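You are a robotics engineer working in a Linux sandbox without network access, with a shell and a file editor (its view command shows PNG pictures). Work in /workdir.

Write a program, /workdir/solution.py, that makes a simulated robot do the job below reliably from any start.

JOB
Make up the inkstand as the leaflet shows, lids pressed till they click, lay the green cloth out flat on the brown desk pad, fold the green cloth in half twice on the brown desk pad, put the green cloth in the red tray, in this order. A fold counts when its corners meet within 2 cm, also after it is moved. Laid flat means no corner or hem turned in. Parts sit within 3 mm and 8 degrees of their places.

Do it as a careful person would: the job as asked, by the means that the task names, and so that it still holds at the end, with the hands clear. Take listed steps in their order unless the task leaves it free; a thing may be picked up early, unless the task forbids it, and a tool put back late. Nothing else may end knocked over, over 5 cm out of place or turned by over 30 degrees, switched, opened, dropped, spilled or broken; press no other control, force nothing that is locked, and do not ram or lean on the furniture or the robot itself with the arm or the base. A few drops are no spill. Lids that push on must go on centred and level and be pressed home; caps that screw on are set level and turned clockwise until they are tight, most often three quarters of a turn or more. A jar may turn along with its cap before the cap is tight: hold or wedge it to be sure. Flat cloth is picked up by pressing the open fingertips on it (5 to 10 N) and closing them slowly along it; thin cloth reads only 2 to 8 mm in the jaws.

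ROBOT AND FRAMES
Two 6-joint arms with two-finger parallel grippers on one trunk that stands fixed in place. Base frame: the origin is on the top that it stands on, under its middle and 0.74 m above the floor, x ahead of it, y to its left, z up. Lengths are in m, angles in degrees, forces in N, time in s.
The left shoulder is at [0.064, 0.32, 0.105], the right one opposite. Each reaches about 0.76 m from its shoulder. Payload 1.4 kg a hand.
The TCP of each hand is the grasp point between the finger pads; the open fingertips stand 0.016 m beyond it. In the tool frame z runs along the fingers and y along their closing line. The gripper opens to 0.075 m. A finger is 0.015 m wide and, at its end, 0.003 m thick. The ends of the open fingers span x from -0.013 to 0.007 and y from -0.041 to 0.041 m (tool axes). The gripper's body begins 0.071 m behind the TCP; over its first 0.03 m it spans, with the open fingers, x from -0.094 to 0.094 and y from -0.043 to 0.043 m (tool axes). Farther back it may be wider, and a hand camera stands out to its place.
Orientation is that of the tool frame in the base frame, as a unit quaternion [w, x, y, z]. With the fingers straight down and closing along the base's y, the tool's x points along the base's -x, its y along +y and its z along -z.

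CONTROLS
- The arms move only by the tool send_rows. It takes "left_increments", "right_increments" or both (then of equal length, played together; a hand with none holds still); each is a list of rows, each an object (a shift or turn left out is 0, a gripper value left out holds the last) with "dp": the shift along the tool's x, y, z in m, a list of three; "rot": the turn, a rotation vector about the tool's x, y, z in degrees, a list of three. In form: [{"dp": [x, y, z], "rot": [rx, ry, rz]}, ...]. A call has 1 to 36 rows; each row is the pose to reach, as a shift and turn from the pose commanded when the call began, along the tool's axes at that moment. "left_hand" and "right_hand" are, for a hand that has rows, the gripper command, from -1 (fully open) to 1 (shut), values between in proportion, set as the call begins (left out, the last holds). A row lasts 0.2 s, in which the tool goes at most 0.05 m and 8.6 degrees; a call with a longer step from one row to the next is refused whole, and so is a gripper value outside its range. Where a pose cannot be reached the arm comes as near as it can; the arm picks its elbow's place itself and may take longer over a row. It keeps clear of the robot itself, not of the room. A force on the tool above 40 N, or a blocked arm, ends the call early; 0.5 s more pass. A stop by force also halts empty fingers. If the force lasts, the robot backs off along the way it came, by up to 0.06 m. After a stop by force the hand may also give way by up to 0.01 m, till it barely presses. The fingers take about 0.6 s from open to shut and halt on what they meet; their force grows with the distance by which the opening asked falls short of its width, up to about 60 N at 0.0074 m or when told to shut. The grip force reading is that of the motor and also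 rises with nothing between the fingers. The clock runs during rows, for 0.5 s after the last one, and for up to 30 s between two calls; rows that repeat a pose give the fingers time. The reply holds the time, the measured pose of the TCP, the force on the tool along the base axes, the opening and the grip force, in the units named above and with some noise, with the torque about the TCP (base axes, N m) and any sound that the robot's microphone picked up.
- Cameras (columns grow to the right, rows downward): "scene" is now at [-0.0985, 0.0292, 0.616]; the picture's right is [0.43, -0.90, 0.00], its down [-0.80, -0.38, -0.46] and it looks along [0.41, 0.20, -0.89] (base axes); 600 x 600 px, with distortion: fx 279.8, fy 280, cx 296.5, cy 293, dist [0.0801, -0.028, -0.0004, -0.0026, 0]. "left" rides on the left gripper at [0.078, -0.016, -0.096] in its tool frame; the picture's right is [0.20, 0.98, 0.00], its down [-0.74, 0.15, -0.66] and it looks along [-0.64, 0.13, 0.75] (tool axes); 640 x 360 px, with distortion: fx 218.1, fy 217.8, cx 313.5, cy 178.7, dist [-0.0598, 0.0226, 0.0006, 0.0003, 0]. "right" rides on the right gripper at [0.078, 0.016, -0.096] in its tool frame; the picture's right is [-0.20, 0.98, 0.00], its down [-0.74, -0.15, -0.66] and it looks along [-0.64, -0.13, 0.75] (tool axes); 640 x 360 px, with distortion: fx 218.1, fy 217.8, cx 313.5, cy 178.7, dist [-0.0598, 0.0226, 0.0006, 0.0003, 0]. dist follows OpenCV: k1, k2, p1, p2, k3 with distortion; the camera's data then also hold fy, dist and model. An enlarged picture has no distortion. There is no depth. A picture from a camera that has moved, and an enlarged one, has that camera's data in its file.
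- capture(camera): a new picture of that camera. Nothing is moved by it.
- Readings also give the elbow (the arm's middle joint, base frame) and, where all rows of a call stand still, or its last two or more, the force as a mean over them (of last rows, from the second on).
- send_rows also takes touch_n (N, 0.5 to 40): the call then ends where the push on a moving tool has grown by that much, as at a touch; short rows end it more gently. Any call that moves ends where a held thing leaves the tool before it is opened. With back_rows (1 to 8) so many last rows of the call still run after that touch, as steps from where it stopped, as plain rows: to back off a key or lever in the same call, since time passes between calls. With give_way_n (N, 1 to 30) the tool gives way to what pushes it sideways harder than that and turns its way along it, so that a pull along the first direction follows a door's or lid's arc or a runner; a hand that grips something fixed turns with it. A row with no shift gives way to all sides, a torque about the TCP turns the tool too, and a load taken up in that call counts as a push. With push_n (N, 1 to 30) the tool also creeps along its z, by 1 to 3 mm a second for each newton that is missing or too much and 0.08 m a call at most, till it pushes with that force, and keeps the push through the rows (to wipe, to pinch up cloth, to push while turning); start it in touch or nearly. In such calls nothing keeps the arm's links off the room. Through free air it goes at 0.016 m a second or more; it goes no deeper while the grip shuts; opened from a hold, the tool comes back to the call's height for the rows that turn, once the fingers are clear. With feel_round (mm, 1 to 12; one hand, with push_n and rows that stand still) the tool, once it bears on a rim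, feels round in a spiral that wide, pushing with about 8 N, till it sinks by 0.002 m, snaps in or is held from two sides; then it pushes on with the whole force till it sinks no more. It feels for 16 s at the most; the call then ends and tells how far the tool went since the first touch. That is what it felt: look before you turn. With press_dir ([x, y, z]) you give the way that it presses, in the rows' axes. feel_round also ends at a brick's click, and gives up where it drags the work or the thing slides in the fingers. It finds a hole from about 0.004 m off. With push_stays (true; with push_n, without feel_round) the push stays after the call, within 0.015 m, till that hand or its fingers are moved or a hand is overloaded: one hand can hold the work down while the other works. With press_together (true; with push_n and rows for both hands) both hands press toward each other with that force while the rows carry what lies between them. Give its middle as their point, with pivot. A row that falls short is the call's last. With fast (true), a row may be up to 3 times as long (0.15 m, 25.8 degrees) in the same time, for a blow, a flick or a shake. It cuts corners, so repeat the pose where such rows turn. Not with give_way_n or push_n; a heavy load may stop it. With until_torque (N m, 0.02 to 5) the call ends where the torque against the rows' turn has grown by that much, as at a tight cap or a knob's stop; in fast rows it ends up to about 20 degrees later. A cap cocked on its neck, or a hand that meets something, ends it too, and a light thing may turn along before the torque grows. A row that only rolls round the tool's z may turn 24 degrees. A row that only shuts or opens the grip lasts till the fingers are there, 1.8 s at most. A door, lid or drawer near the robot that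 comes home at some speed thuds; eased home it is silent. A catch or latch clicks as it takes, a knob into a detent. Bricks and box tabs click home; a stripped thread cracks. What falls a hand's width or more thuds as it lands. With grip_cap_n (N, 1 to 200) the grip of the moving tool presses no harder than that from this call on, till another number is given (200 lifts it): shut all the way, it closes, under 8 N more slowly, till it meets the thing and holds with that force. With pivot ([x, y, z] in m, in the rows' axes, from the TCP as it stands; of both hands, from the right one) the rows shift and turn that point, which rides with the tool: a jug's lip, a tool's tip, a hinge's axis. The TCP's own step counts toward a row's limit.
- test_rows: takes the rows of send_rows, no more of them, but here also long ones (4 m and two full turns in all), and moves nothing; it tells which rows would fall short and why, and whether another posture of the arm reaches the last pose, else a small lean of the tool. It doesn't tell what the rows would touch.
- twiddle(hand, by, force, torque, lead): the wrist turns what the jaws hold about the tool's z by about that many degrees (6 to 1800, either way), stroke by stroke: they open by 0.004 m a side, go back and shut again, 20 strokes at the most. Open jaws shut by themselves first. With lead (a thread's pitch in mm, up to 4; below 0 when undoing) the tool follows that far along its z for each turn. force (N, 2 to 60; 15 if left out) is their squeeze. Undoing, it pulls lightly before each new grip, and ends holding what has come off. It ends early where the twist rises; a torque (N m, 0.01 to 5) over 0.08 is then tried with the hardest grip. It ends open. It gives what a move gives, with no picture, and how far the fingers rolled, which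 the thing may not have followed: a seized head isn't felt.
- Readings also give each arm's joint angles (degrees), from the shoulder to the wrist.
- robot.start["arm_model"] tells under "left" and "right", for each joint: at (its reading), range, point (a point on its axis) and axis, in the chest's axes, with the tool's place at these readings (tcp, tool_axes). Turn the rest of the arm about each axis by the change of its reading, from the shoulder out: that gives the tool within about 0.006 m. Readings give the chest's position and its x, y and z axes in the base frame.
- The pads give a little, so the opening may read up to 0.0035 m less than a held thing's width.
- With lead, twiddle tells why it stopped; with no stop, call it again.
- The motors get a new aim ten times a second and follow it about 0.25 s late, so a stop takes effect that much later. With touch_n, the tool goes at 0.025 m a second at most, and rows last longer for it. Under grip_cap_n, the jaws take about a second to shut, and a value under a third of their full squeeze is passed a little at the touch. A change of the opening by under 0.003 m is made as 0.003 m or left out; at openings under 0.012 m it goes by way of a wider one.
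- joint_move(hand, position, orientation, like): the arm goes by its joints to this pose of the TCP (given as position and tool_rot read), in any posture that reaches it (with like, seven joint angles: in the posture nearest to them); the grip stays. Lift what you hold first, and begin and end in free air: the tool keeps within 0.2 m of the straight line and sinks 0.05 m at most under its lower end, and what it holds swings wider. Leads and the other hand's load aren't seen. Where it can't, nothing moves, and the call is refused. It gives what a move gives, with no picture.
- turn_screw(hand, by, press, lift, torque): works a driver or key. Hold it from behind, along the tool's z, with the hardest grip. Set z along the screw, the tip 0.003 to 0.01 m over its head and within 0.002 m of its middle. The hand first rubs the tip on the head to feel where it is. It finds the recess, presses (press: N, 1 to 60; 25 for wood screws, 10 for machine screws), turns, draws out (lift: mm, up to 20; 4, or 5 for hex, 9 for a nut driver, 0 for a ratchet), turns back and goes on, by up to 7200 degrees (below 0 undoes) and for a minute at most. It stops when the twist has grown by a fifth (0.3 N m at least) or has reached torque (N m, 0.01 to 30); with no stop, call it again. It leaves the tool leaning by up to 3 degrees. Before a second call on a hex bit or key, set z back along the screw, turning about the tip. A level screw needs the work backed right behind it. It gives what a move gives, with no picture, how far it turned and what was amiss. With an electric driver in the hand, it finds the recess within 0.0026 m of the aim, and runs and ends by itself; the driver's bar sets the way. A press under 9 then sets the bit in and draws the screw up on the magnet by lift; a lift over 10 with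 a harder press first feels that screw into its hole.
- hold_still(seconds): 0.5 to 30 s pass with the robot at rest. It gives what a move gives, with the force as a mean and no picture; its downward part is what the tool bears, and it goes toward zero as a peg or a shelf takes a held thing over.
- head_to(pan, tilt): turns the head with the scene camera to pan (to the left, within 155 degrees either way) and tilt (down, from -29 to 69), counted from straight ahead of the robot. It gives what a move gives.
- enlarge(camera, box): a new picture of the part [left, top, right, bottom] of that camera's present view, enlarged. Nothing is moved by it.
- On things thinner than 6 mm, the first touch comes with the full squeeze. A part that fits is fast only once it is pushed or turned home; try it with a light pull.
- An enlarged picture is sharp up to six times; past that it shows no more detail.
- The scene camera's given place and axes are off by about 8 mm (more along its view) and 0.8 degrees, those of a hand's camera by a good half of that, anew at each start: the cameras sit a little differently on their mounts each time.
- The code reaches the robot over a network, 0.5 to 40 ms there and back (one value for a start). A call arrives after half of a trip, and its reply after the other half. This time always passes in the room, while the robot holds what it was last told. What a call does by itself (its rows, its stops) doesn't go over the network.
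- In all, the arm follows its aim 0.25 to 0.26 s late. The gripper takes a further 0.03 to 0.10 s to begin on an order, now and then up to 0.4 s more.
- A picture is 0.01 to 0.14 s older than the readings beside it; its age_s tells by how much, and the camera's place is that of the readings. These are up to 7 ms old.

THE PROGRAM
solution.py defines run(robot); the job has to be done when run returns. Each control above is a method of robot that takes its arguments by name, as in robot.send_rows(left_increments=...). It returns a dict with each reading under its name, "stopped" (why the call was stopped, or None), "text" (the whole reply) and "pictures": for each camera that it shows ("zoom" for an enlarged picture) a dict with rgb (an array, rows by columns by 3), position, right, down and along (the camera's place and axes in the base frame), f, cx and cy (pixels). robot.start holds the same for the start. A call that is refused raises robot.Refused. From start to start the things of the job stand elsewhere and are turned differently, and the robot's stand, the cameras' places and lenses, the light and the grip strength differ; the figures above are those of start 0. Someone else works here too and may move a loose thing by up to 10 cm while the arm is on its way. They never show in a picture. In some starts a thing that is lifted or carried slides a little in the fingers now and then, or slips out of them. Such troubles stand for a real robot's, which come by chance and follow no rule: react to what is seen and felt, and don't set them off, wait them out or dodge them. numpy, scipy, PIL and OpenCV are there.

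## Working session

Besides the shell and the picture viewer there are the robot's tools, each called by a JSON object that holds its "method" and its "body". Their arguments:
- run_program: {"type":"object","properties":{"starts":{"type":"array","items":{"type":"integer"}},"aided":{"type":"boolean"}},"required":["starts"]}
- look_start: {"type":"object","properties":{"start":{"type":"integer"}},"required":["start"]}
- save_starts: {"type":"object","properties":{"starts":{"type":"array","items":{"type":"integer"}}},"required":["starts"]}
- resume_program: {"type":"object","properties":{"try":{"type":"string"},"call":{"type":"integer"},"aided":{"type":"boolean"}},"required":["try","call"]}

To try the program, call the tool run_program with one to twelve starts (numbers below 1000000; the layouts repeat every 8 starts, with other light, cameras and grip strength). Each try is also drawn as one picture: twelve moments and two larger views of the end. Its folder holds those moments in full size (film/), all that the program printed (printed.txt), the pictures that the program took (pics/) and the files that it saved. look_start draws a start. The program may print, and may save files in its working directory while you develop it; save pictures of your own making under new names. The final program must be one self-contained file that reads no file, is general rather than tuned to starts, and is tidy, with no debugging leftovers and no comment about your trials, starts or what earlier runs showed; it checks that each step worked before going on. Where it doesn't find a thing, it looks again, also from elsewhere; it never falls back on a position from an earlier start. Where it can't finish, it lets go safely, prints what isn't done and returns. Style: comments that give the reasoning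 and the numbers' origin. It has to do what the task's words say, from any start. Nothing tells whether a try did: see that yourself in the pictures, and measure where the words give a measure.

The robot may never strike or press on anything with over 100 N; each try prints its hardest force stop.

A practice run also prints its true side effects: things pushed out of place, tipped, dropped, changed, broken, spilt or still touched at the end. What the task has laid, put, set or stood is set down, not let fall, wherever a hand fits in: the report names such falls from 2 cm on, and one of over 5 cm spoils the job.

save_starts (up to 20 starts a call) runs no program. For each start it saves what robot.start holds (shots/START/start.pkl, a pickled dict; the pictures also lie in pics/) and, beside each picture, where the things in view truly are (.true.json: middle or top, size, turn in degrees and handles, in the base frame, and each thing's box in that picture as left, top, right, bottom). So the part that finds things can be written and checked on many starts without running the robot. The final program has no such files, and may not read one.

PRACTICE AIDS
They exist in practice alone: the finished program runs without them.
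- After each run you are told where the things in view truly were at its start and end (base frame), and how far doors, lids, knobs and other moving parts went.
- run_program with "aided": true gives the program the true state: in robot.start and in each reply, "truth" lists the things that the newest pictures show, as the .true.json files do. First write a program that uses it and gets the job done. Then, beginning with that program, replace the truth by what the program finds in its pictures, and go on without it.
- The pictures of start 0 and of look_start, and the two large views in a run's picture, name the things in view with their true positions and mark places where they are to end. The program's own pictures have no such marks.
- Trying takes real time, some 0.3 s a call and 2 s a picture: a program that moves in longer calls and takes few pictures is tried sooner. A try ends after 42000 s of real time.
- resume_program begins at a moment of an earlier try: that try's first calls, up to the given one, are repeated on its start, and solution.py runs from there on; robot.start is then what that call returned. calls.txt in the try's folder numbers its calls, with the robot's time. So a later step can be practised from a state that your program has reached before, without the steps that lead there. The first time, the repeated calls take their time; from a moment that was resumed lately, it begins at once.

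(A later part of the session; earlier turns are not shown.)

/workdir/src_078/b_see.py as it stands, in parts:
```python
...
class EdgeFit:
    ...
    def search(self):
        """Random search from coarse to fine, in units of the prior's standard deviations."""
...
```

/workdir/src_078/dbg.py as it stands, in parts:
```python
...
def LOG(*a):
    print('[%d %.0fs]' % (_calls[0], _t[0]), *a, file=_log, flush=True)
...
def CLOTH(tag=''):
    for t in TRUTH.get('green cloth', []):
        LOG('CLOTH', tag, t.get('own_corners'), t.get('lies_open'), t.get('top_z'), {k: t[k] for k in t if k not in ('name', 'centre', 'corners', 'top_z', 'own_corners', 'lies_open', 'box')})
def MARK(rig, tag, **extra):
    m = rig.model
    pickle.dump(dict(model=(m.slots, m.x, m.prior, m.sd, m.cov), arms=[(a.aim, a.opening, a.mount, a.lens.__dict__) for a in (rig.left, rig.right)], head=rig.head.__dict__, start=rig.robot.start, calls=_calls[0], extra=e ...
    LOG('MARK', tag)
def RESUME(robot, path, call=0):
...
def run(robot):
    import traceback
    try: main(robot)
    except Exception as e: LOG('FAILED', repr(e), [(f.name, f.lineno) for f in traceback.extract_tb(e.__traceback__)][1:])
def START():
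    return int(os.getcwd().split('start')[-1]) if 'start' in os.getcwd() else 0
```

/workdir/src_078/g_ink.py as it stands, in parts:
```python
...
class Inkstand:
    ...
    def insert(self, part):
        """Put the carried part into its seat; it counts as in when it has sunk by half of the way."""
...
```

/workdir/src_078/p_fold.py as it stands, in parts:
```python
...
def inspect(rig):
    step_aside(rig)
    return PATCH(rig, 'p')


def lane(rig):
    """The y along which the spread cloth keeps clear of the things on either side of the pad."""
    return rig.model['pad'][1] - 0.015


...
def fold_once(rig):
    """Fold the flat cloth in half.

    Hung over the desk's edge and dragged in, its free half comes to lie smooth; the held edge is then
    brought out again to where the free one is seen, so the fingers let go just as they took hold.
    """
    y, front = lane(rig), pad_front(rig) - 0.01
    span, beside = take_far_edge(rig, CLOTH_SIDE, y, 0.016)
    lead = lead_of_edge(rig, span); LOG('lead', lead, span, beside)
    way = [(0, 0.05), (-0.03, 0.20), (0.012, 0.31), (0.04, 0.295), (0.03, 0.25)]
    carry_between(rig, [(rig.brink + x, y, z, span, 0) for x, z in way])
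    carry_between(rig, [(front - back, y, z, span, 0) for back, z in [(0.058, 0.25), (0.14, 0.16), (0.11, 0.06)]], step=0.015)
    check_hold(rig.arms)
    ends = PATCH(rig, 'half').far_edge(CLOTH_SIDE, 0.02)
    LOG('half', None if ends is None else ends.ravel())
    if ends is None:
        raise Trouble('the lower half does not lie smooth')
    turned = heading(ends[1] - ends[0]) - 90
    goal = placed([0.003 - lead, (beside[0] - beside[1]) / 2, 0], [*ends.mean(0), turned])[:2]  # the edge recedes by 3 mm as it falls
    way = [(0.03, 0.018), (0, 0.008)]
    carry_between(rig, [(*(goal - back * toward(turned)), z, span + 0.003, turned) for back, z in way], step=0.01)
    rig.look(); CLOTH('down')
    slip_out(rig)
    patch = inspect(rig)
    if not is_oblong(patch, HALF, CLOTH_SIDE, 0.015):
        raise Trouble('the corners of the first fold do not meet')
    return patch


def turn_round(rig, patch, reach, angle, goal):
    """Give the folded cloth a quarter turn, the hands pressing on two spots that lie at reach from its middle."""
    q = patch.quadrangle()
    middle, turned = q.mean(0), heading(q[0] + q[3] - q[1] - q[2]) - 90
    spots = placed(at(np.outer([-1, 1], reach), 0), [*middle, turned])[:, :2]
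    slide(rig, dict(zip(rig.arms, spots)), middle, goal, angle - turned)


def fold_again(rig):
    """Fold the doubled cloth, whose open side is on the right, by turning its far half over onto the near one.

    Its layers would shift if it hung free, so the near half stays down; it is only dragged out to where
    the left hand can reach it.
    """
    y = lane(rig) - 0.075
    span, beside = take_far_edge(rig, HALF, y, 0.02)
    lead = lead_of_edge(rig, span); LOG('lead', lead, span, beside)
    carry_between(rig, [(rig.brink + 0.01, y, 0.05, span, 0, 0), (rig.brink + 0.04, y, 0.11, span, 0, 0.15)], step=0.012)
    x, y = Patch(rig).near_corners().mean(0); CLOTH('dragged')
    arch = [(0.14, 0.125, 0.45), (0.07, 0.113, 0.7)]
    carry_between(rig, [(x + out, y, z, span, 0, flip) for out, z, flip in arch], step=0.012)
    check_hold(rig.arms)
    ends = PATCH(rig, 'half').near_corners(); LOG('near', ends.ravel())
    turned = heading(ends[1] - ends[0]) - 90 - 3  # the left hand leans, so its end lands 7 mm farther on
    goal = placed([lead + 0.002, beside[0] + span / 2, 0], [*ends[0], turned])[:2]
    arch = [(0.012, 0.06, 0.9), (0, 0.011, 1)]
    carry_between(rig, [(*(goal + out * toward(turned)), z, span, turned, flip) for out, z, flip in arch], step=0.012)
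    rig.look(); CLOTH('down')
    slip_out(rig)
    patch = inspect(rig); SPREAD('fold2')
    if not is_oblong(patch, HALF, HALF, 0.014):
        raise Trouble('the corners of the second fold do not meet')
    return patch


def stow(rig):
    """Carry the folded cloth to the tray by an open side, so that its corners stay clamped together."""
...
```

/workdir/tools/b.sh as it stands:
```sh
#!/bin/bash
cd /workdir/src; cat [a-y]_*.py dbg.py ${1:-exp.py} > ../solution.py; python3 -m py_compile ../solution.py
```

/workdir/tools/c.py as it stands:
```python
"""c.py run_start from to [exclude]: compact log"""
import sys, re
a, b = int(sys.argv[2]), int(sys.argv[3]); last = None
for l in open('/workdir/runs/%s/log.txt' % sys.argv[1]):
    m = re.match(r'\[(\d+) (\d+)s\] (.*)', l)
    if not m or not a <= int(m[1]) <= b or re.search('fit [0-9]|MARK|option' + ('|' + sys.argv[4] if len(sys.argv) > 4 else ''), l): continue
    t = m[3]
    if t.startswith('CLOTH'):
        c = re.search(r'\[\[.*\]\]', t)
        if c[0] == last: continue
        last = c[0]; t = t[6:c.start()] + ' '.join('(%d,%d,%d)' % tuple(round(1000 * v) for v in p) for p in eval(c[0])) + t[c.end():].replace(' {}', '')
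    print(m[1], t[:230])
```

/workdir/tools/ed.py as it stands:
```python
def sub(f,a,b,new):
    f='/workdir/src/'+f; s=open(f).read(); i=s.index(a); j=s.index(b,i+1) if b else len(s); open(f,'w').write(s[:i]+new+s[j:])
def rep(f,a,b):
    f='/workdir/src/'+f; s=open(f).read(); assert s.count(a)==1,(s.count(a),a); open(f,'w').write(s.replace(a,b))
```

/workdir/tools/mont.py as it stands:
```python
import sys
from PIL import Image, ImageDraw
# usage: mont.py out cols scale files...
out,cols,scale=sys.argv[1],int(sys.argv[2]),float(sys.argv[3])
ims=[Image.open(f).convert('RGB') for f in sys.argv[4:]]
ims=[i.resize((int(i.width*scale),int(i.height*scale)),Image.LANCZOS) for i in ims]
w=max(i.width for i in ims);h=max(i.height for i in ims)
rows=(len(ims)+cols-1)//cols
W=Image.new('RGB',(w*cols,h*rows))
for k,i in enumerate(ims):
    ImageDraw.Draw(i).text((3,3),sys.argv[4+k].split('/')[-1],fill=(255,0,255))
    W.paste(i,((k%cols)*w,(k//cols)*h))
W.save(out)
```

View /workdir/pics/m.png

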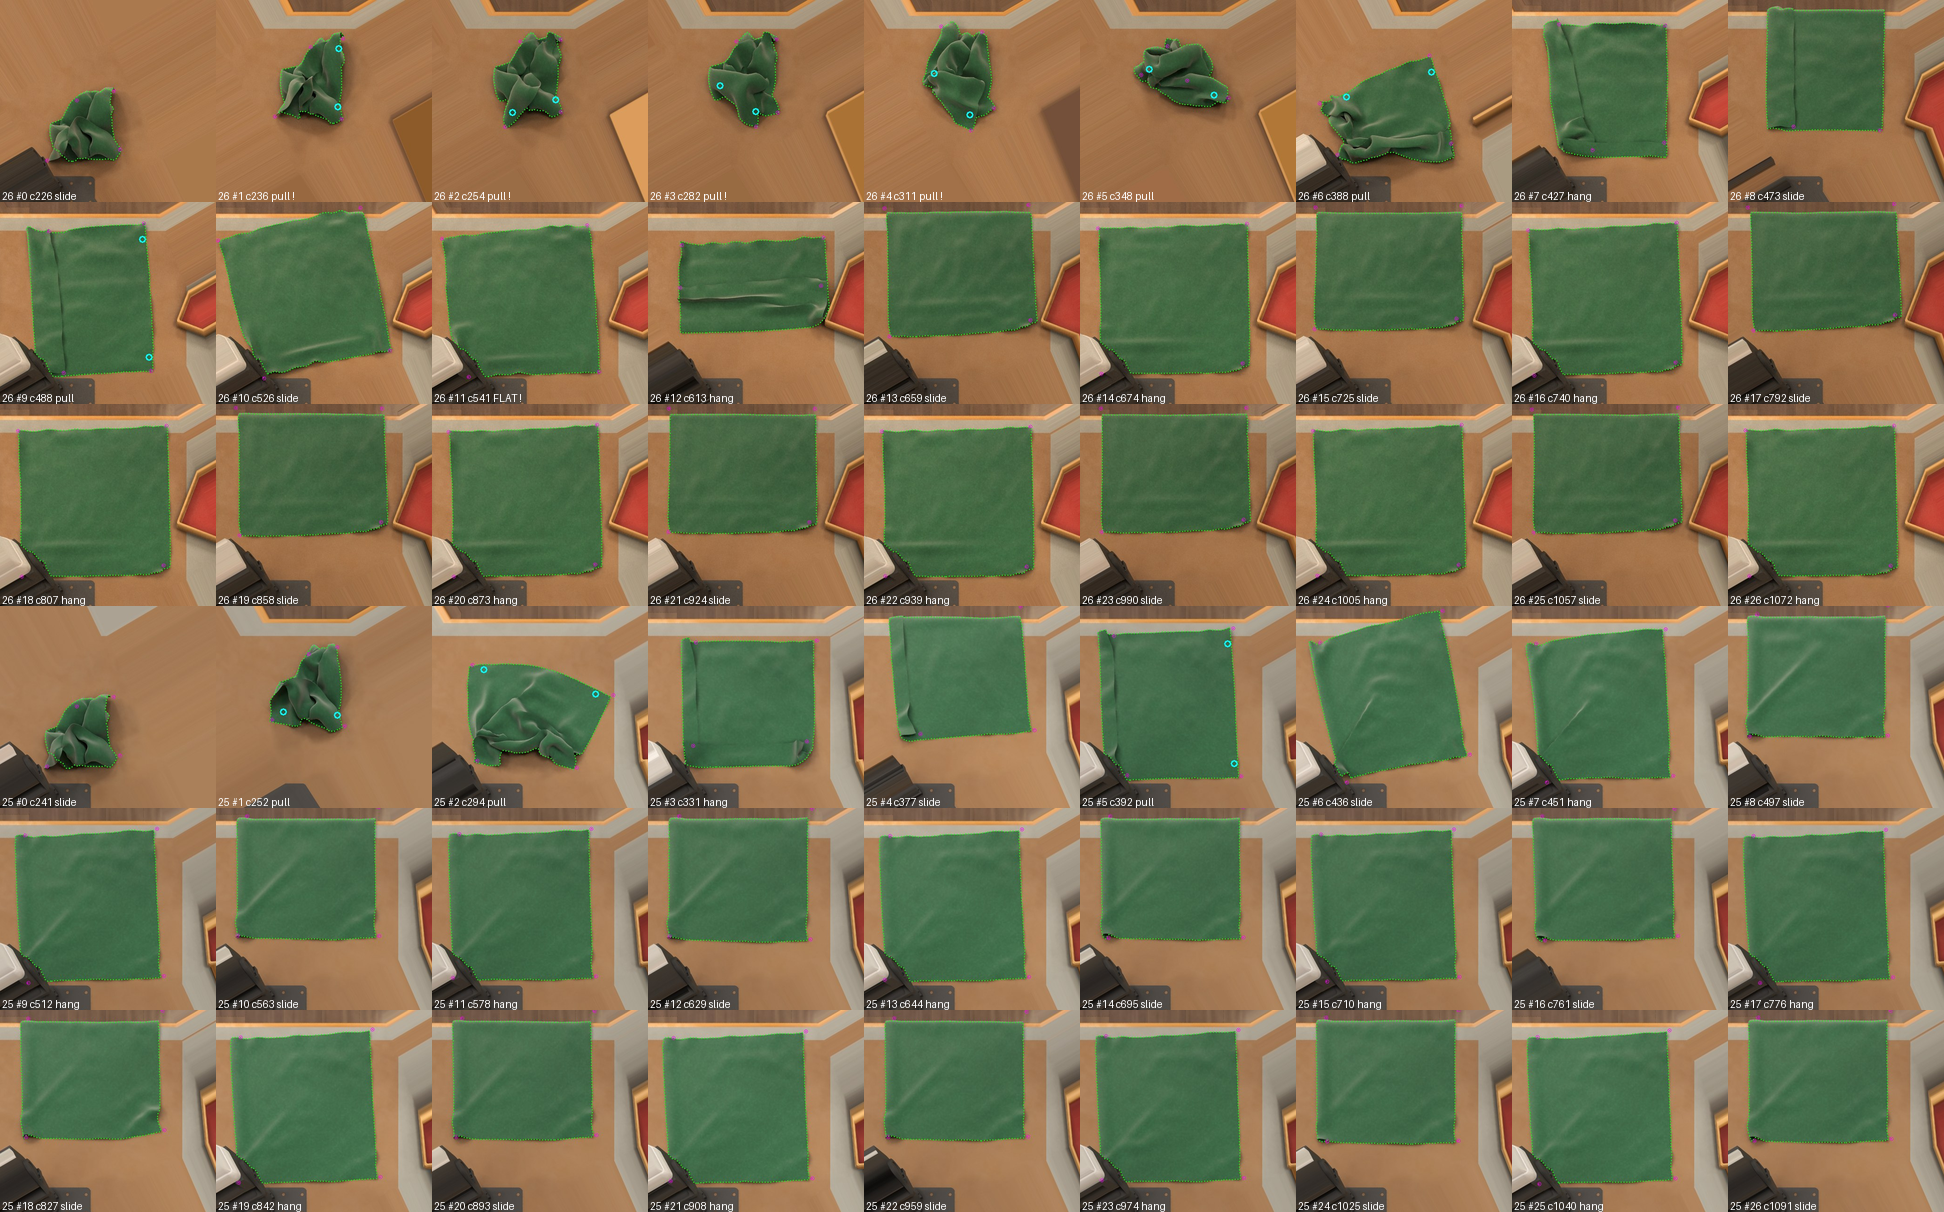

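```bash
cd /workdir && python3 tools/rounds.py 11 0.39 078_start24 078_start27 078_start28 078_start29 078_start30 078_start31
```

```text
(1969, 1169)
```

View /workdir/pics/m.png

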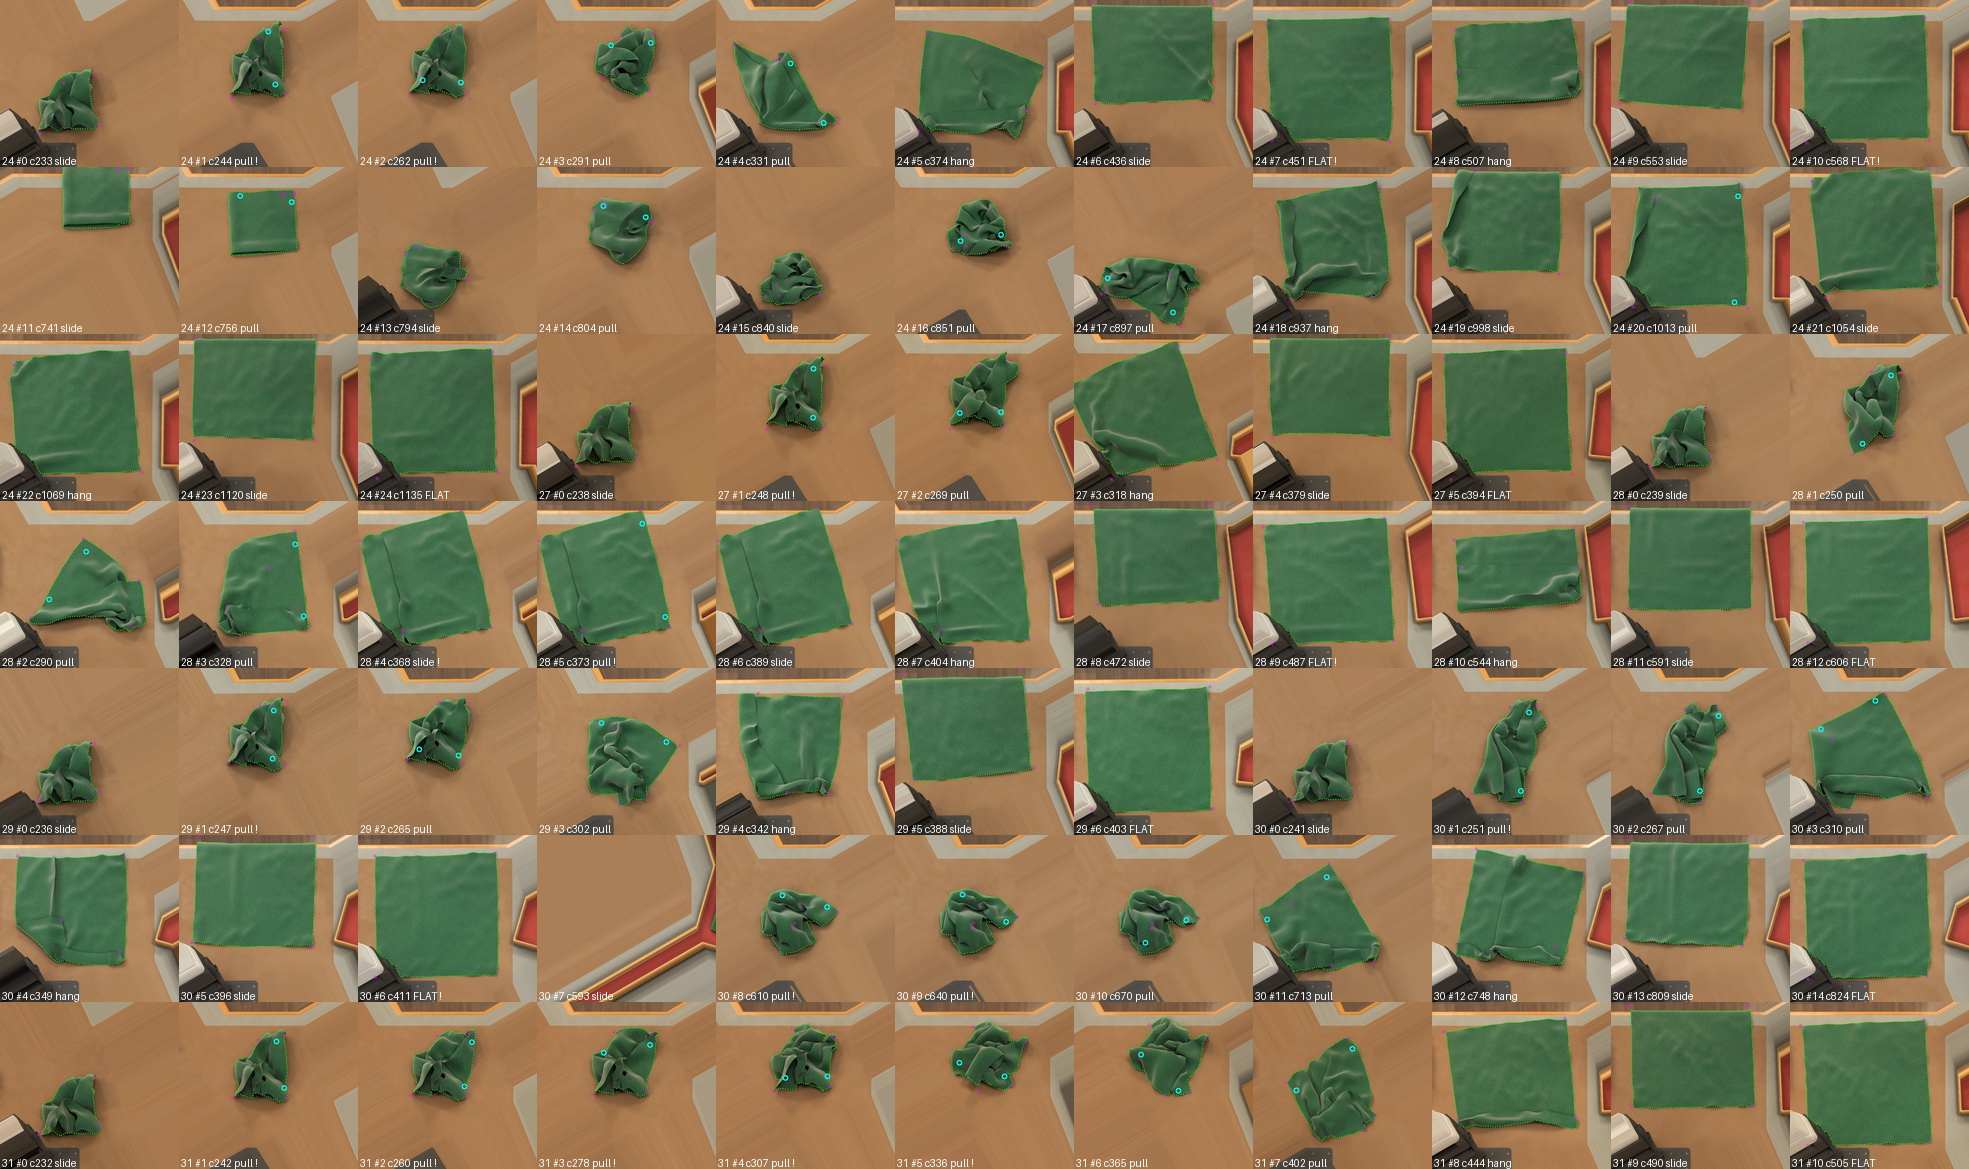

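```bash
cd /workdir && cat > tools/folds.py <<'E'
"""folds.py run: true corner offsets through the folds. A = corners held in fold 1 (top), B = free ones; r/l = right/left in fold 1"""
import sys, re, glob, numpy as np
for d in sorted(glob.glob('/workdir/runs/%s*' % sys.argv[1])):
    for seg in open(d + '/log.txt').read().split('MARK flat')[1:]:
        seg = seg.split('MARK spread')[0]; order = None; out = []; last = None
        for l in seg.split('\n'):
            m = re.search(r'CLOTH (.*?) (\[\[.*\]\])', l)
            if m:
                c = np.array(eval(m[2])) * 1000
                if order is None:
                    far = np.argsort(-c[:, 0]); a, b = sorted(far[:2], key=lambda i: c[i, 1]), sorted(far[2:], key=lambda i: c[i, 1]); order = [a[0], b[0], a[1], b[1]]
                last = c[order]
            f = lambda v: '(%3d,%3d)' % tuple(np.round(v[:2]))
            if 'oblong' in l and not out: out.append('f1 r%s l%s' % (f(last[0] - last[1]), f(last[2] - last[3])))
            elif 'MARK turned' in l: out.append('tn near%s far%s' % (f(last[0] - last[1]), f(last[2] - last[3])))
            elif 'dragged' in l: out.append('dr %s %s' % (f(last[0] - last[1]), f(last[2] - last[3])))
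            elif 'SPREAD' in l or 'MARK square' in l: out.append(('f2' if 'fold2' in l else 'sq' if 'square' in l else 'end') + ' %d:' % max(np.linalg.norm(p - q) for p in last for q in last) + ''.join(f(last[k] - last[1]) for k in (0, 2, 3)))
        if out: print(d[-2:], ' | '.join(out))
E
python3 tools/folds.py 078; python3 - <<'E'
import glob,re,subprocess
fs=[]
for s in (24,26,28,27,29,30,31,32):
    L=open('/workdir/runs/078_start%d/log.txt'%s).read().split('MARK flat')[1]
    k=int(re.search(r'CLOTH (\d+) half',L)[1]); fs+=glob.glob('/workdir/runs/078_start%d/d%03d_*'%(s,k))
    if s in (24,26,28): print(s, re.findall(r'(lead.*|CLOTH \d+ half.*|ends.*)',L)[:5])
subprocess.run(['python3','tools/mont.py','pics/m.png','4','0.8']+fs)
E
```

```text
24 f1 r( -4,  2) l(  0, -4) | tn near( -4,  2) far(  0, -4) | dr (  0,  6) ( -4, -1) | f2 23:( -1,  6)(-16, -6)(-22, -4) | sq 23:( -1,  6)(-16, -6)(-22, -4)
24 f1 r(  2,  2) l( -2,  2) | tn near(  2,  2) far( -2,  2) | dr (  1, -2) (  1,  1) | f2 14:(  1, -1)( -6,  3)(-13,  3) | sq 14:(  1, -1)( -6,  3)(-13,  3) | end 21:(  4, -1)(  2, -5)(  3,-21)
25 f1 r(  4,  3) l( -1,-24) | tn near(  4,  3) far( -1,-24) | dr (  2, -2) (-20, 14) | f2 104:(  3, -2)( 56, 86)(-16, 10)
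25 f1 r( -4,  4) l(-10,  0) | tn near( -4,  4) far(-10,  0) | dr (  3,  4) (  6, 11) | f2 16:(  1,  3)( -5, 15)( -7,  6) | sq 16:(  1,  3)( -5, 15)( -7,  6) | end 16:( -2,  0)( -8, -1)(  7, -1)
27 f1 r( -5, -4) l(  0,  3) | tn near( -5, -4) far(  0,  3) | dr ( -3,  5) (  1, -1) | f2 17:( -4,  5)( -1,  7)(-11, 12) | sq 17:( -4,  5)( -1,  7)(-11, 12) | end 18:( -2, -5)( -1, -3)(  0,-18)
28 f1 r( -1, -1) l( -5,  3) | tn near( -1, -1) far( -5,  3) | dr ( -2,  1) (  2,  4) | f2 11:( -3,  1)( -6,  5)( -9,  5) | sq 11:( -3,  1)( -6,  5)( -9,  5) | end 9:(  1, -3)(  0, -6)(  0, -9)
29 f1 r(  3,  3) l(  2,  7) | tn near(  3,  3) far(  2,  7) | dr (  3,  0) (  4, -1) | f2 19:(  2, -1)( -4,  3)(-14,  9) | sq 19:(  2, -1)( -4,  3)(-14,  9) | end 17:(  2,  1)( -1, -3)(  1,-16)
30 f1 r( -4, -2) l( -3, -2) | tn near( -4, -2) far( -3, -2) | dr ( -4,  4) ( -3,  0) | f2 17:( -4,  4)(-13,  5)(-17,  4) | sq 17:( -4,  4)(-13,  5)(-17,  4) | end 25:( -4, -5)( -2,-12)( -6,-25)
30 f1 r(  2, -8) l( -1,  2) | tn near(  2, -8) far( -1,  2) | dr ( -7, -2) ( -1, -1) | f2 19:( -7,  0)(-15, -1)(-19,  6) | sq 19:( -7,  0)(-15, -1)(-19,  6) | end 23:(  4, -5)( -2,-22)( -2,-23)
31 f1 r( -3, -2) l(  1,  4) | tn near( -3, -2) far(  1,  4) | dr ( -3,  4) (  1, -3) | f2 17:( -2,  3)(  1,  4)( -5,  7) | sq 17:( -2,  3)(  1,  4)( -5,  7) | end 7:(  2, -1)(  4,  2)(  5, -5)
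32 f1 r( -2,  1) l( -6,  0) | tn near( -2,  1) far( -6,  0) | dr ( -1,  2) (  1,  7) | f2 37:(  0,  2)(-27, 25)(-32, 19)
32 f1 r(  6,  7) l( -4,  7) | tn near(  6,  7) far( -4,  7) | dr (  7, -7) (  8,  2) | f2 14:(  7, -7)( -2,  1)( -4,  2)
32 f1 r(-18,-14) l( -7,-12) | tn near(-18,-14) far( -7,-12) | dr (-15, 20) ( -8,  3) | f2 37:(-16, 18)(-20, 19)(-34, 14) | sq 37:(-16, 18)(-20, 19)(-34, 14) | end 35:(-22,-19)(-17, -7)(-11,-34)
24 ['ends [0.4231 0.0504 0.4207 0.3618]', 'ends [0.4668 0.0523 0.4605 0.3592]', 'lead 0.007977878335240246 0.2610135397042012 (0.027295371705495702, 0.025041201417902226)', 'CLOTH 57 half area 0.64 [[0.4, 0.042, 0.002], [0.293, 0.047, 0.082], [0.293, 0.349, 0.082], [0.405, 0.342, 0.001]] 0.62 0.082 {}', 'ends [0.4237 0.0433 0.3954 0.339 ]']
26 ['ends [0.4172 0.0665 0.389  0.3756]', 'ends [0.4442 0.0425 0.449  0.3539]', 'ends [0.4484 0.0427 0.4489 0.354 ]', 'lead 0.015761667886426106 0.26514928252145203 (0.02307728043368386, 0.024881574584075028)', 'CLOTH 55 half area 0.61 [[0.295, 0.35, 0.08], [0.285, 0.06, 0.069], [0.377, 0.029, 0.002], [0.392, 0.33, 0.013]] 0.57 0.08 {}']
28 ['ends [0.4243 0.0586 0.4017 0.3672]', 'ends [0.4552 0.0443 0.4523 0.3497]', 'lead 0.015001708773967254 0.26706647145394347 (0.024169476609401913, 0.024880974254817778)', 'CLOTH 56 half area 0.58 [[0.382, 0.037, 0.001], [0.292, 0.049, 0.077], [0.296, 0.347, 0.085], [0.384, 0.347, 0.001]] 0.57 0.085 {}', 'ends [0.3974 0.0328 0.3694 0.3382]']
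```

View /workdir/pics/m.png

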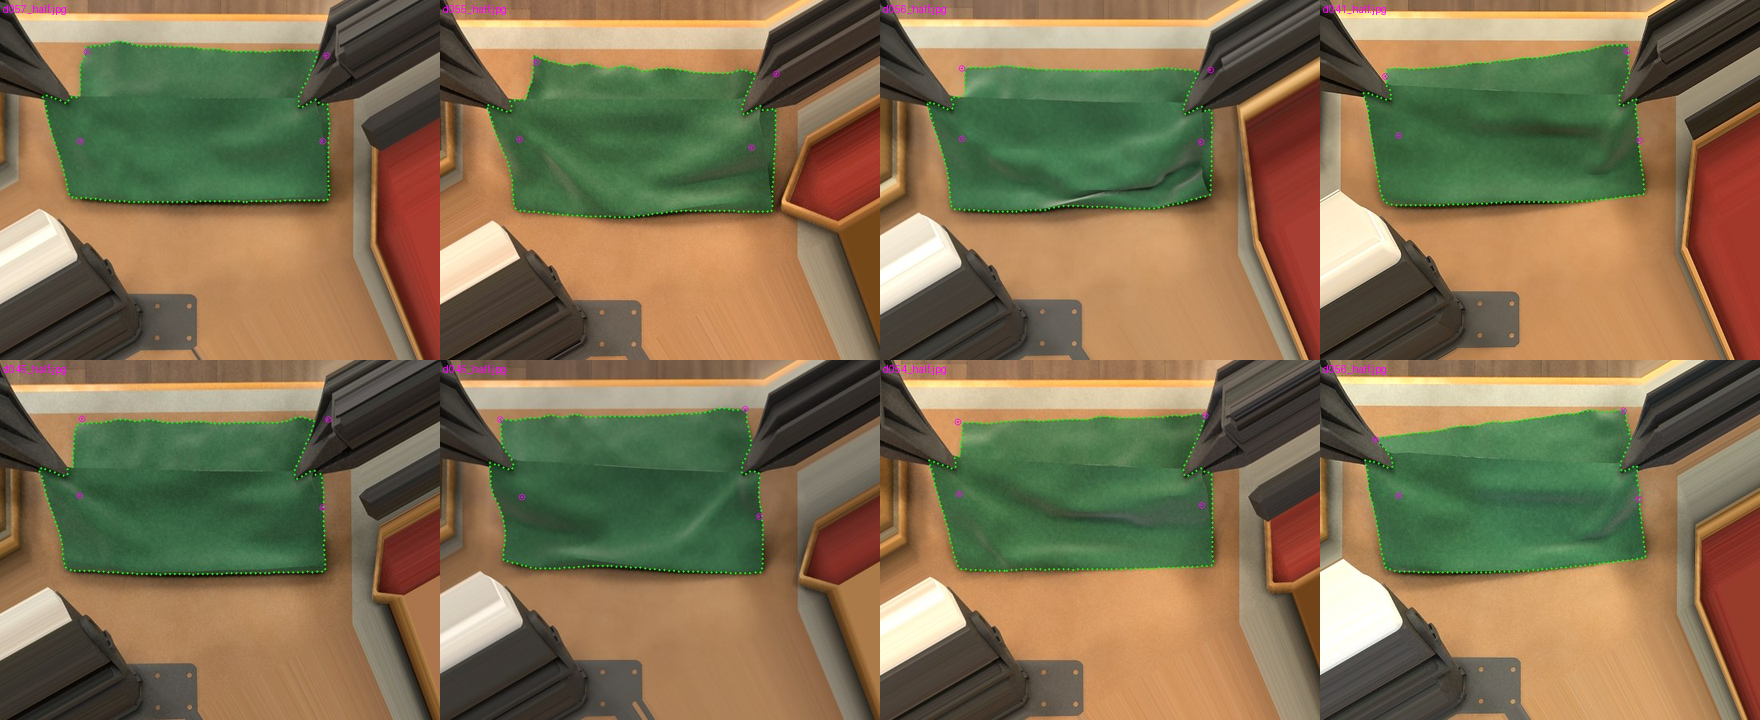

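```bash
cd /workdir && cat > tools/fold2.py <<'E'
import sys, re, glob, numpy as np, subprocess
f = lambda v: '(%3d,%3d,%2d)' % tuple(np.round(v[:3])) if len(v)>2 else '(%3d,%3d)' % tuple(np.round(v))
fs=[]
for d in sorted(glob.glob('/workdir/runs/%s*' % sys.argv[1])):
    for seg in open(d + '/log.txt').read().split('MARK turned')[1:]:
        if 'SPREAD fold2' not in seg.split('MARK')[0]: continue
        seg = seg.split('MARK')[0]; C = re.findall(r'CLOTH (.*?) (\[\[.*\]\])', seg)
        g = lambda t: np.array(eval([c for n, c in C if t in n][-1])) * 1000
        half, dn, end, held = g('half'), g('down'), g(' p '), g('held'); o = np.argsort(half[:, 2]); lo, hi = o[:2], o[2:]
        near = np.array(re.search(r'near \[(.*)\]', seg)[1].split(), float) * 1000; ld = re.search(r'lead (\S+) (\S+) \((\S+), (\S+)\)', seg)
        print(d[-2:], 'lead %2d span %3d beside %2d %2d' % tuple(1000 * float(v) for v in ld.groups()), 'held', f(held[hi].mean(0)), 'seen-true', f(near[:2] - half[lo].mean(0)[:2]), 'turn %.0f' % -np.degrees(np.arctan2(near[2] - near[0], near[3] - near[1])),
              'low moved', f((end - half)[lo].mean(0)[:2]), 'top at down', f(dn[hi].mean(0) - half[lo].mean(0)), 'end', f(end[hi].mean(0) - half[lo].mean(0)), re.search(r'oblong (.*) skew', seg)[1])
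        k = int([n for n, c in C if ' p ' in n][-1].split()[0]); fs += glob.glob(d + '/d%03d_*' % k)
from PIL import Image, ImageDraw
W = Image.new('RGB', (280 * 7, 280 * -(-len(fs) // 7)))
for k, n in enumerate(fs):
    W.paste(Image.open(n).crop((160, 0, 440, 280)), (k % 7 * 280, k // 7 * 280)); ImageDraw.Draw(W).text((k % 7 * 280, k // 7 * 280 + 265), n.split('start')[1])
W.save('/workdir/pics/m.png')
E
python3 tools/fold2.py 078
```

```text
24 lead 12 span 105 beside 24 24 held (458, 53,22) seen-true (  6,  2) turn 2 low moved (  0,  0) top at down (  8,  6,32) end (-18, -8,-1) off [ 3.  9.  4. 14.] blunt [8. 2. 1. 2.] ragged 6
24 lead 12 span 102 beside 24 27 held (464, 56,22) seen-true (  6,  4) turn 3 low moved (  0,  0) top at down (  1,  8,28) end (-10,  3, 2) off [ 3. -1.  3. -2.] blunt [3. 6. 3. 1.] ragged 5
25 lead  1 span 102 beside 26 24 held (298, 58,10) seen-true (-33,-32) turn 9 low moved ( -2,  3) top at down (-11,-32,14) end (-36,-36, 4) off [17. 11.  5.  1.] blunt [14. 17.  1.  2.] ragged 13
25 lead 17 span 103 beside 25 24 held (473, 66,14) seen-true ( -4,  6) turn -0 low moved (  0, -1) top at down ( -4, 18,25) end ( -6,  8, 4) off [-1.  2.  5. -0.] blunt [10.  3.  4.  3.] ragged 8
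27 lead 13 span 105 beside 25 24 held (462, 56,22) seen-true ( 12, -2) turn 1 low moved ( -1,  1) top at down (  8,  8,30) end ( -5,  8, 6) off [  0.  -1.   5. -14.] blunt [2. 6. 5. 1.] ragged 4
28 lead 13 span 105 beside 25 25 held (462, 54,23) seen-true (  0, -3) turn 1 low moved (  0,  0) top at down (  0, 10,28) end ( -6,  4, 4) off [  5.  -7.   4. -11.] blunt [5. 4. 2. 3.] ragged 3
29 lead  9 span 105 beside 24 24 held (456, 54,22) seen-true ( -3,  5) turn 1 low moved (  0,  0) top at down (  1, 11,28) end (-10,  6, 5) off [ 2.  2.  2. -7.] blunt [3. 9. 3. 3.] ragged 6
30 lead  9 span 105 beside 25 25 held (455, 50,22) seen-true (  3, -4) turn 3 low moved (  0, -1) top at down ( 10,  6,28) end (-13,  2,-2) off [3. 4. 4. 2.] blunt [6. 4. 2. 2.] ragged 5
30 lead 10 span 103 beside 26 25 held (460, 52,23) seen-true ( -2, -3) turn 0 low moved (  0,  0) top at down (  0,  7,32) end (-14,  2,-2) off [  1.   1.   4. -11.] blunt [1. 2. 3. 2.] ragged 4
31 lead 13 span 107 beside 23 24 held (458, 51,22) seen-true (  0, -6) turn 0 low moved (  0,  0) top at down (  9,  6,30) end ( -2,  4,12) off [ 1.  8.  3. -5.] blunt [3. 4. 3. 6.] ragged 5
32 lead 13 span 104 beside 24 24 held (469, 62,19) seen-true (  3, -2) turn 3 low moved (  2,  0) top at down (  2, 16,30) end (-28, 20, 0) off [10.  7.  7. -5.] blunt [ 2. 19.  2.  2.] ragged 17
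32 lead 15 span 104 beside 25 24 held (462, 52,23) seen-true ( -1,  3) turn -3 low moved (  0, -1) top at down (  1, 10,33) end ( -6,  4, 0) off [  6.  14.  -1. -12.] blunt [ 4. 10.  9.  2.] ragged 7
32 lead  5 span 104 beside 25 25 held (459, 63,22) seen-true ( 10,-11) turn 6 low moved ( -1,  0) top at down (  4,  5,30) end (-20,  7, 8) off [12.  7.  0.  5.] blunt [ 4. 11.  1.  2.] ragged 9
```

View /workdir/pics/m.png

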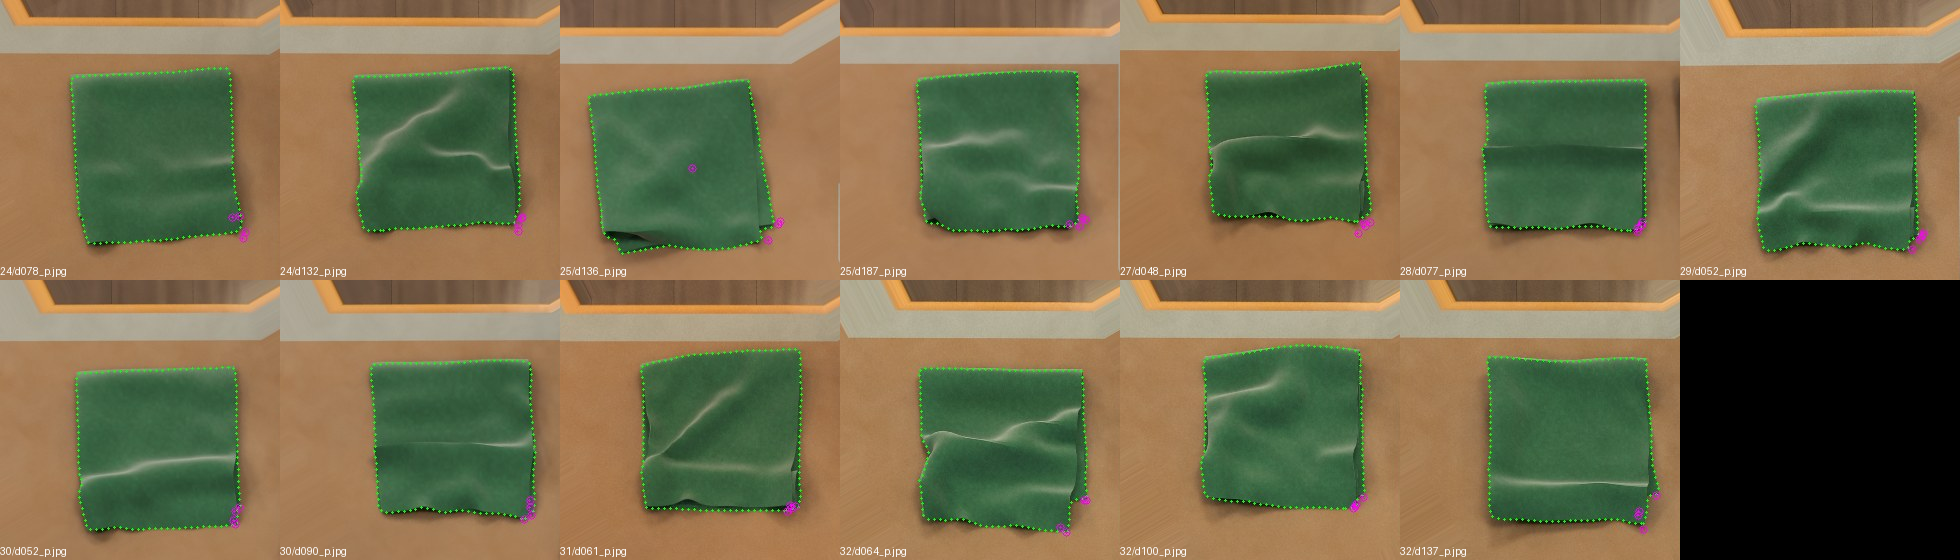

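```bash
cd /workdir && cat src/exp_flip.txt; python3 tools/c.py 076_start20 0 9999 'slide|ends' | cut -c1-200; for s in 27 29 30 31; do grep -E "MARK (flat|turned|square)" runs/078_start$s/log.txt | tr '\n' ' '; echo; done
```

```text
def main(robot):
    rig, _ = RESUME(robot, '/workdir/runs/073_start%d/mark_turned.pkl' % START())
    y = 0.12
    (span, inset), b = take_far_edge(rig, HALF, y, 0.021), rig.brink
    middle = (rig.left.spot + rig.right.spot) / 2
    held = PATCH(rig, 'held', z=middle[2])
    lead = np.mean([held.rim[np.abs(held.rim[:, 1] - middle[1] - k * (span / 2 - 0.02)) < 0.008, 0].max() for k in (1, -1)]) - middle[0]
    LOG('lead', lead, middle, span, inset); y = middle[1]
    def go(tag, way, step=0.012):
        for x, y, z, turned, flip in way:
            carry_between(rig, [(x, y, z, span, turned, flip)], step)
            SEE(rig, '%s %d,%d' % (tag, x * 1000, z * 1000), np.array([[0.2, 0.25, 0], [0.45, 0.0, 0], [0.2, 0, 0], [x, 0.03, z], [x, 0.22, z]]))
    def near():
        P = Patch(rig); e = P.rim[(P.rim @ [[-1, -1], [-1, 1]]).argmax(0)]; LOG('near', e.ravel()); return e
    go('drag', [(b + 0.01, y, 0.05, 0, 0), (b + 0.04, y, 0.11, 0, 0.15)])
    e = near(); x0, y = e.mean(0)
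    go('arc', [(x0 + 0.15, y, 0.14, 0, 0.45), (x0 + 0.075, y, 0.11, 0, 0.7), (x0 + 0.035, y, 0.056, 0, 0.9)])
    e = near(); turned = heading(e[1] - e[0]) - 90
    goal = e[1] + lead * toward(turned) - (span / 2 + inset) * toward(turned + 90)
    go('down', [(*goal, 0.012, turned, 1.0)])
    slip_out(rig)
    is_oblong(inspect(rig), HALF, HALF, 0.012); SPREAD('fold2')
283 1 p area 0.52 (425,246,1) (423,243,3) (115,242,2) (115,251,1) 0.51 0.012
297 2 p area 0.51 (462,202,-6) (463,197,0) (154,208,2) (155,217,1) 0.51 0.012
312 scoop [0.0023, 0.0023]
314 4 held area 0.50 (459,192,24) (461,189,23) (154,208,2) (155,217,1) 0.5 0.025
314 lead 0.010769135324530277 [0.4509 0.1231 0.0024] 0.10593566758430754 0.02499999950902959
316 drag 454,50 (463,193,67) (464,190,66) (167,207,2) (168,215,1) 0.47 0.071
318 drag 484,110 (497,191,132) (497,187,131) (246,205,1) (247,214,1) 0.41 0.139
320 near [0.2352 0.0572 0.2452 0.211 ]
322 arc 390,140 (394,197,171) (392,194,169) (239,207,1) (244,213,1) 0.26 0.174
324 arc 315,110 (308,195,141) (307,194,139) (239,207,1) (244,213,1) 0.24 0.141
326 arc 275,56 (258,192,84) (259,192,81) (239,207,1) (244,213,1) 0.24 0.084
328 near [0.2379 0.0572 0.2423 0.2099]
330 down 250,12 (235,187,40) (237,188,37) (238,207,1) (244,213,1) 0.24 0.04
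337 11 p area 0.25 (231,208,13) (229,203,6) (238,207,1) (244,213,1) 0.25 0.031
337 oblong off [ 2.  1.  4. -7.] blunt [4. 8. 3. 3.] ragged 6 skew 0.2 [0.3066 0.1324]
337 SPREAD fold2 19 [[-4, 0, 8], [-6, -5, 1], [3, -1, -4], [9, 5, -4]] [0.236 0.208 0.005] 0.031
[399 648s] MARK flat4 [459 752s] MARK turned4 [522 861s] MARK square4 
[408 696s] MARK flat4 [469 803s] MARK turned4 [532 914s] MARK square4 
[416 692s] MARK flat4 [476 798s] MARK turned4 [539 908s] MARK square4 [829 1423s] MARK flat3 [889 1527s] MARK turned3 [952 1639s] MARK square3 
[510 855s] MARK flat4 [571 960s] MARK turned4 [634 1070s] MARK square4 
```

```bash
cd /workdir && python3 - <<'E'
import sys; sys.path.insert(0,'tools')
from ed import *
rep('p_fold.py','arch = [(0.14, 0.125, 0.45), (0.07, 0.113, 0.7)]','arch = [(0.15, 0.10, 0.45), (0.085, 0.06, 0.8)]')
rep('p_fold.py','arch = [(0.012, 0.06, 0.9), (0, 0.011, 1)]','arch = [(0.025, 0.025, 1), (0, 0.009, 1)]')
rep('p_fold.py','[(0.058, 0.25), (0.14, 0.16), (0.11, 0.06)]','[(0.058, 0.25), (0.135, 0.16), (0.13, 0.05)]')
E
cat > src/exp_f2.txt <<'E'
def main(robot):
    import glob
    rig, _ = RESUME(robot, sorted(glob.glob('/workdir/runs/078_start%d/mark_turned*.pkl' % START()))[-1])
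    LOG('MARK flat'); inspect(rig); LOG('oblong'); LOG('MARK turned')
    turn_round(rig, fold_again(rig), [0.044, 0.044], 90, [rig.brink - 0.13, lane(rig) - 0.04]); MARK(rig, 'square')
    stow(rig)
E
tools/b.sh exp_f2.txt
```

```text
(no output)
```

{"method": "resume_program", "body": {"try": "078_start27", "call": 459, "aided": true}}

```text
start 27: the program ran to its end; ended at 947 s after 114 calls; force stops 0; side effects: none; picture: runs/079_start27/film.png
truly, at the start (base frame, m): inkstand base middle [0.092, 0.551, 0.015], turned 105.0 degrees; inkwell middle [0.281, 0.644, 0.027], turned 92.0 degrees; pen socket middle [0.368, 0.53, 0.022], turned 87.0 degrees; desk pen middle [0.344, 0.481, 0.066], turned 87.0 degrees; inkwell middle [0.353, 0.64, 0.027], turned 83.0 degrees; pen socket middle [0.253, 0.537, 0.022], turned 87.0 degrees; desk pen middle [0.272, 0.485, 0.066], turned 87.0 degrees; sand shaker middle [0.311, 0.534, 0.028], turned 87.0 degrees; inkwell lid middle [0.349, 0.581, 0.015], turned 87.0 degrees; inkwell lid middle [0.278, 0.584, 0.015], turned 87.0 degrees; green cloth middle [0.185, 0.217, 0.025], its own corners [[0.276, 0.157, 0.006], [0.256, 0.236, 0.001], [0.128, 0.3, 0.001], [0.152, 0.144, 0.001]], 18% lying open; brown desk pad top [0.2, 0.215, 0.0], turned 90.0 degrees; red tray inside top [0.245, -0.132, 0.005], turned 84.0 degrees; inkstand parts tray middle [0.313, 0.568, 0.019], turned 87.0 degrees; red tray middle [0.245, -0.132, 0.011], turned 84.0 degrees; inkstand leaflet middle [-0.14, 0.514, 0.133], turned 88.0 degrees
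truly, at the end (base frame, m): inkstand base middle [0.092, 0.551, 0.015], turned 105.0 degrees; inkwell middle [0.105, 0.504, 0.034], turned 105.0 degrees; pen socket middle [0.067, 0.646, 0.029], turned 100.0 degrees; inkwell middle [0.08, 0.597, 0.034], turned 105.0 degrees; pen socket middle [0.118, 0.457, 0.029], turned 130.0 degrees; desk pen middle [0.068, 0.643, 0.079], turned 135.0 degrees; sand shaker middle [0.093, 0.55, 0.035], turned 129.0 degrees; inkwell lid middle [0.105, 0.504, 0.056], turned 156.0 degrees; inkwell lid middle [0.08, 0.597, 0.056], turned 160.0 degrees; green cloth middle [0.245, -0.133, 0.013], its own corners [[0.297, -0.216, 0.006], [0.303, -0.217, 0.006], [0.306, -0.214, 0.008], [0.299, -0.214, 0.006]], 24% lying open; brown desk pad top [0.2, 0.215, 0.0], turned 90.0 degrees; red tray inside top [0.245, -0.132, 0.005], turned 84.0 degrees; red tray middle [0.245, -0.132, 0.011], turned 84.0 degrees; inkstand parts tray middle [0.313, 0.567, 0.019], turned 87.0 degrees
```

```bash
cd /workdir; python3 tools/fold2.py 079; python3 tools/c.py 079_start27 0 9999 'slide|ends|tray' | cut -c1-200; python3 tools/mont.py pics/m.png 4 0.8 runs/079_start27/d*_{p,half,end,held}.jpg
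```

```text
27 lead  8 span 106 beside 25 24 held (460, 56,22) seen-true ( 11, -1) turn 2 low moved ( -1,  0) top at down (  1, 12,31) end ( -2,  0, 2) off [1. 2. 6. 9.] blunt [2. 2. 4. 5.] ragged 3
464 1 p area 0.52 (99,84,2) (413,95,3) (411,97,1) (103,79,1) 0.5 0.015
464 oblong
481 3 p area 0.51 (150,37,3) (464,49,0) (462,51,-5) (152,33,1) 0.51 0.013
497 scoop [0.002, 0.0022] under 0.025 [[0.0022, 0.0022], [0.0022, 0.0022]]
499 5 held area 0.51 (150,37,3) (460,55,24) (459,57,21) (152,33,1) 0.5 0.025
499 lead 0.008525734754255332 0.10601877698726285 (0.025000000007194323, 0.02498133318034748)
502 dragged (245,36,3) (498,58,131) (498,60,128) (247,32,1) 0.42 0.132
505 6 half area 0.27 (244,36,2) (319,43,85) (317,48,86) (247,33,1) 0.29 0.087
505 near [0.2562 0.0332 0.2521 0.1857]
507 down (243,37,3) (249,44,33) (244,48,32) (246,33,1) 0.25 0.036
514 7 p area 0.27 (243,37,2) (243,32,3) (243,36,4) (246,33,1) 0.26 0.015
514 SPREAD fold2 5 [[-1, 2, -1], [-1, -3, 0], [-1, 1, 1], [2, -2, -2]] [0.244 0.034 0.003] 0.015
514 oblong off [1. 2. 6. 9.] blunt [2. 2. 4. 5.] ragged 3 skew -4.0 [0.3309 0.1148]
529 8 p area 0.27 (397,80,1) (401,81,2) (400,82,4) (401,83,1) 0.26 0.015
544 9 p area 0.26 (463,76,-5) (468,76,-5) (467,77,0) (467,78,-9) 0.26 0.015
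560 scoop [0.0032, 0.004] under 0.025 [[0.0032, 0.0042], [0.0032, 0.0042]]
573 12 end area 0.23 (297,-216,6) (303,-217,6) (306,-214,8) (299,-214,6) 0.24 0.035
573 SPREAD end 9 [[-4, -1, -1], [2, -2, -1], [5, 1, 1], [-2, 1, -1]] [ 0.301 -0.215  0.007] 0.035
573 oblong off [ -3. -19.   6. -16.] blunt [2. 1. 7. 5.] ragged 5 skew 0.4 [ 0.2514 -0.1316]
```

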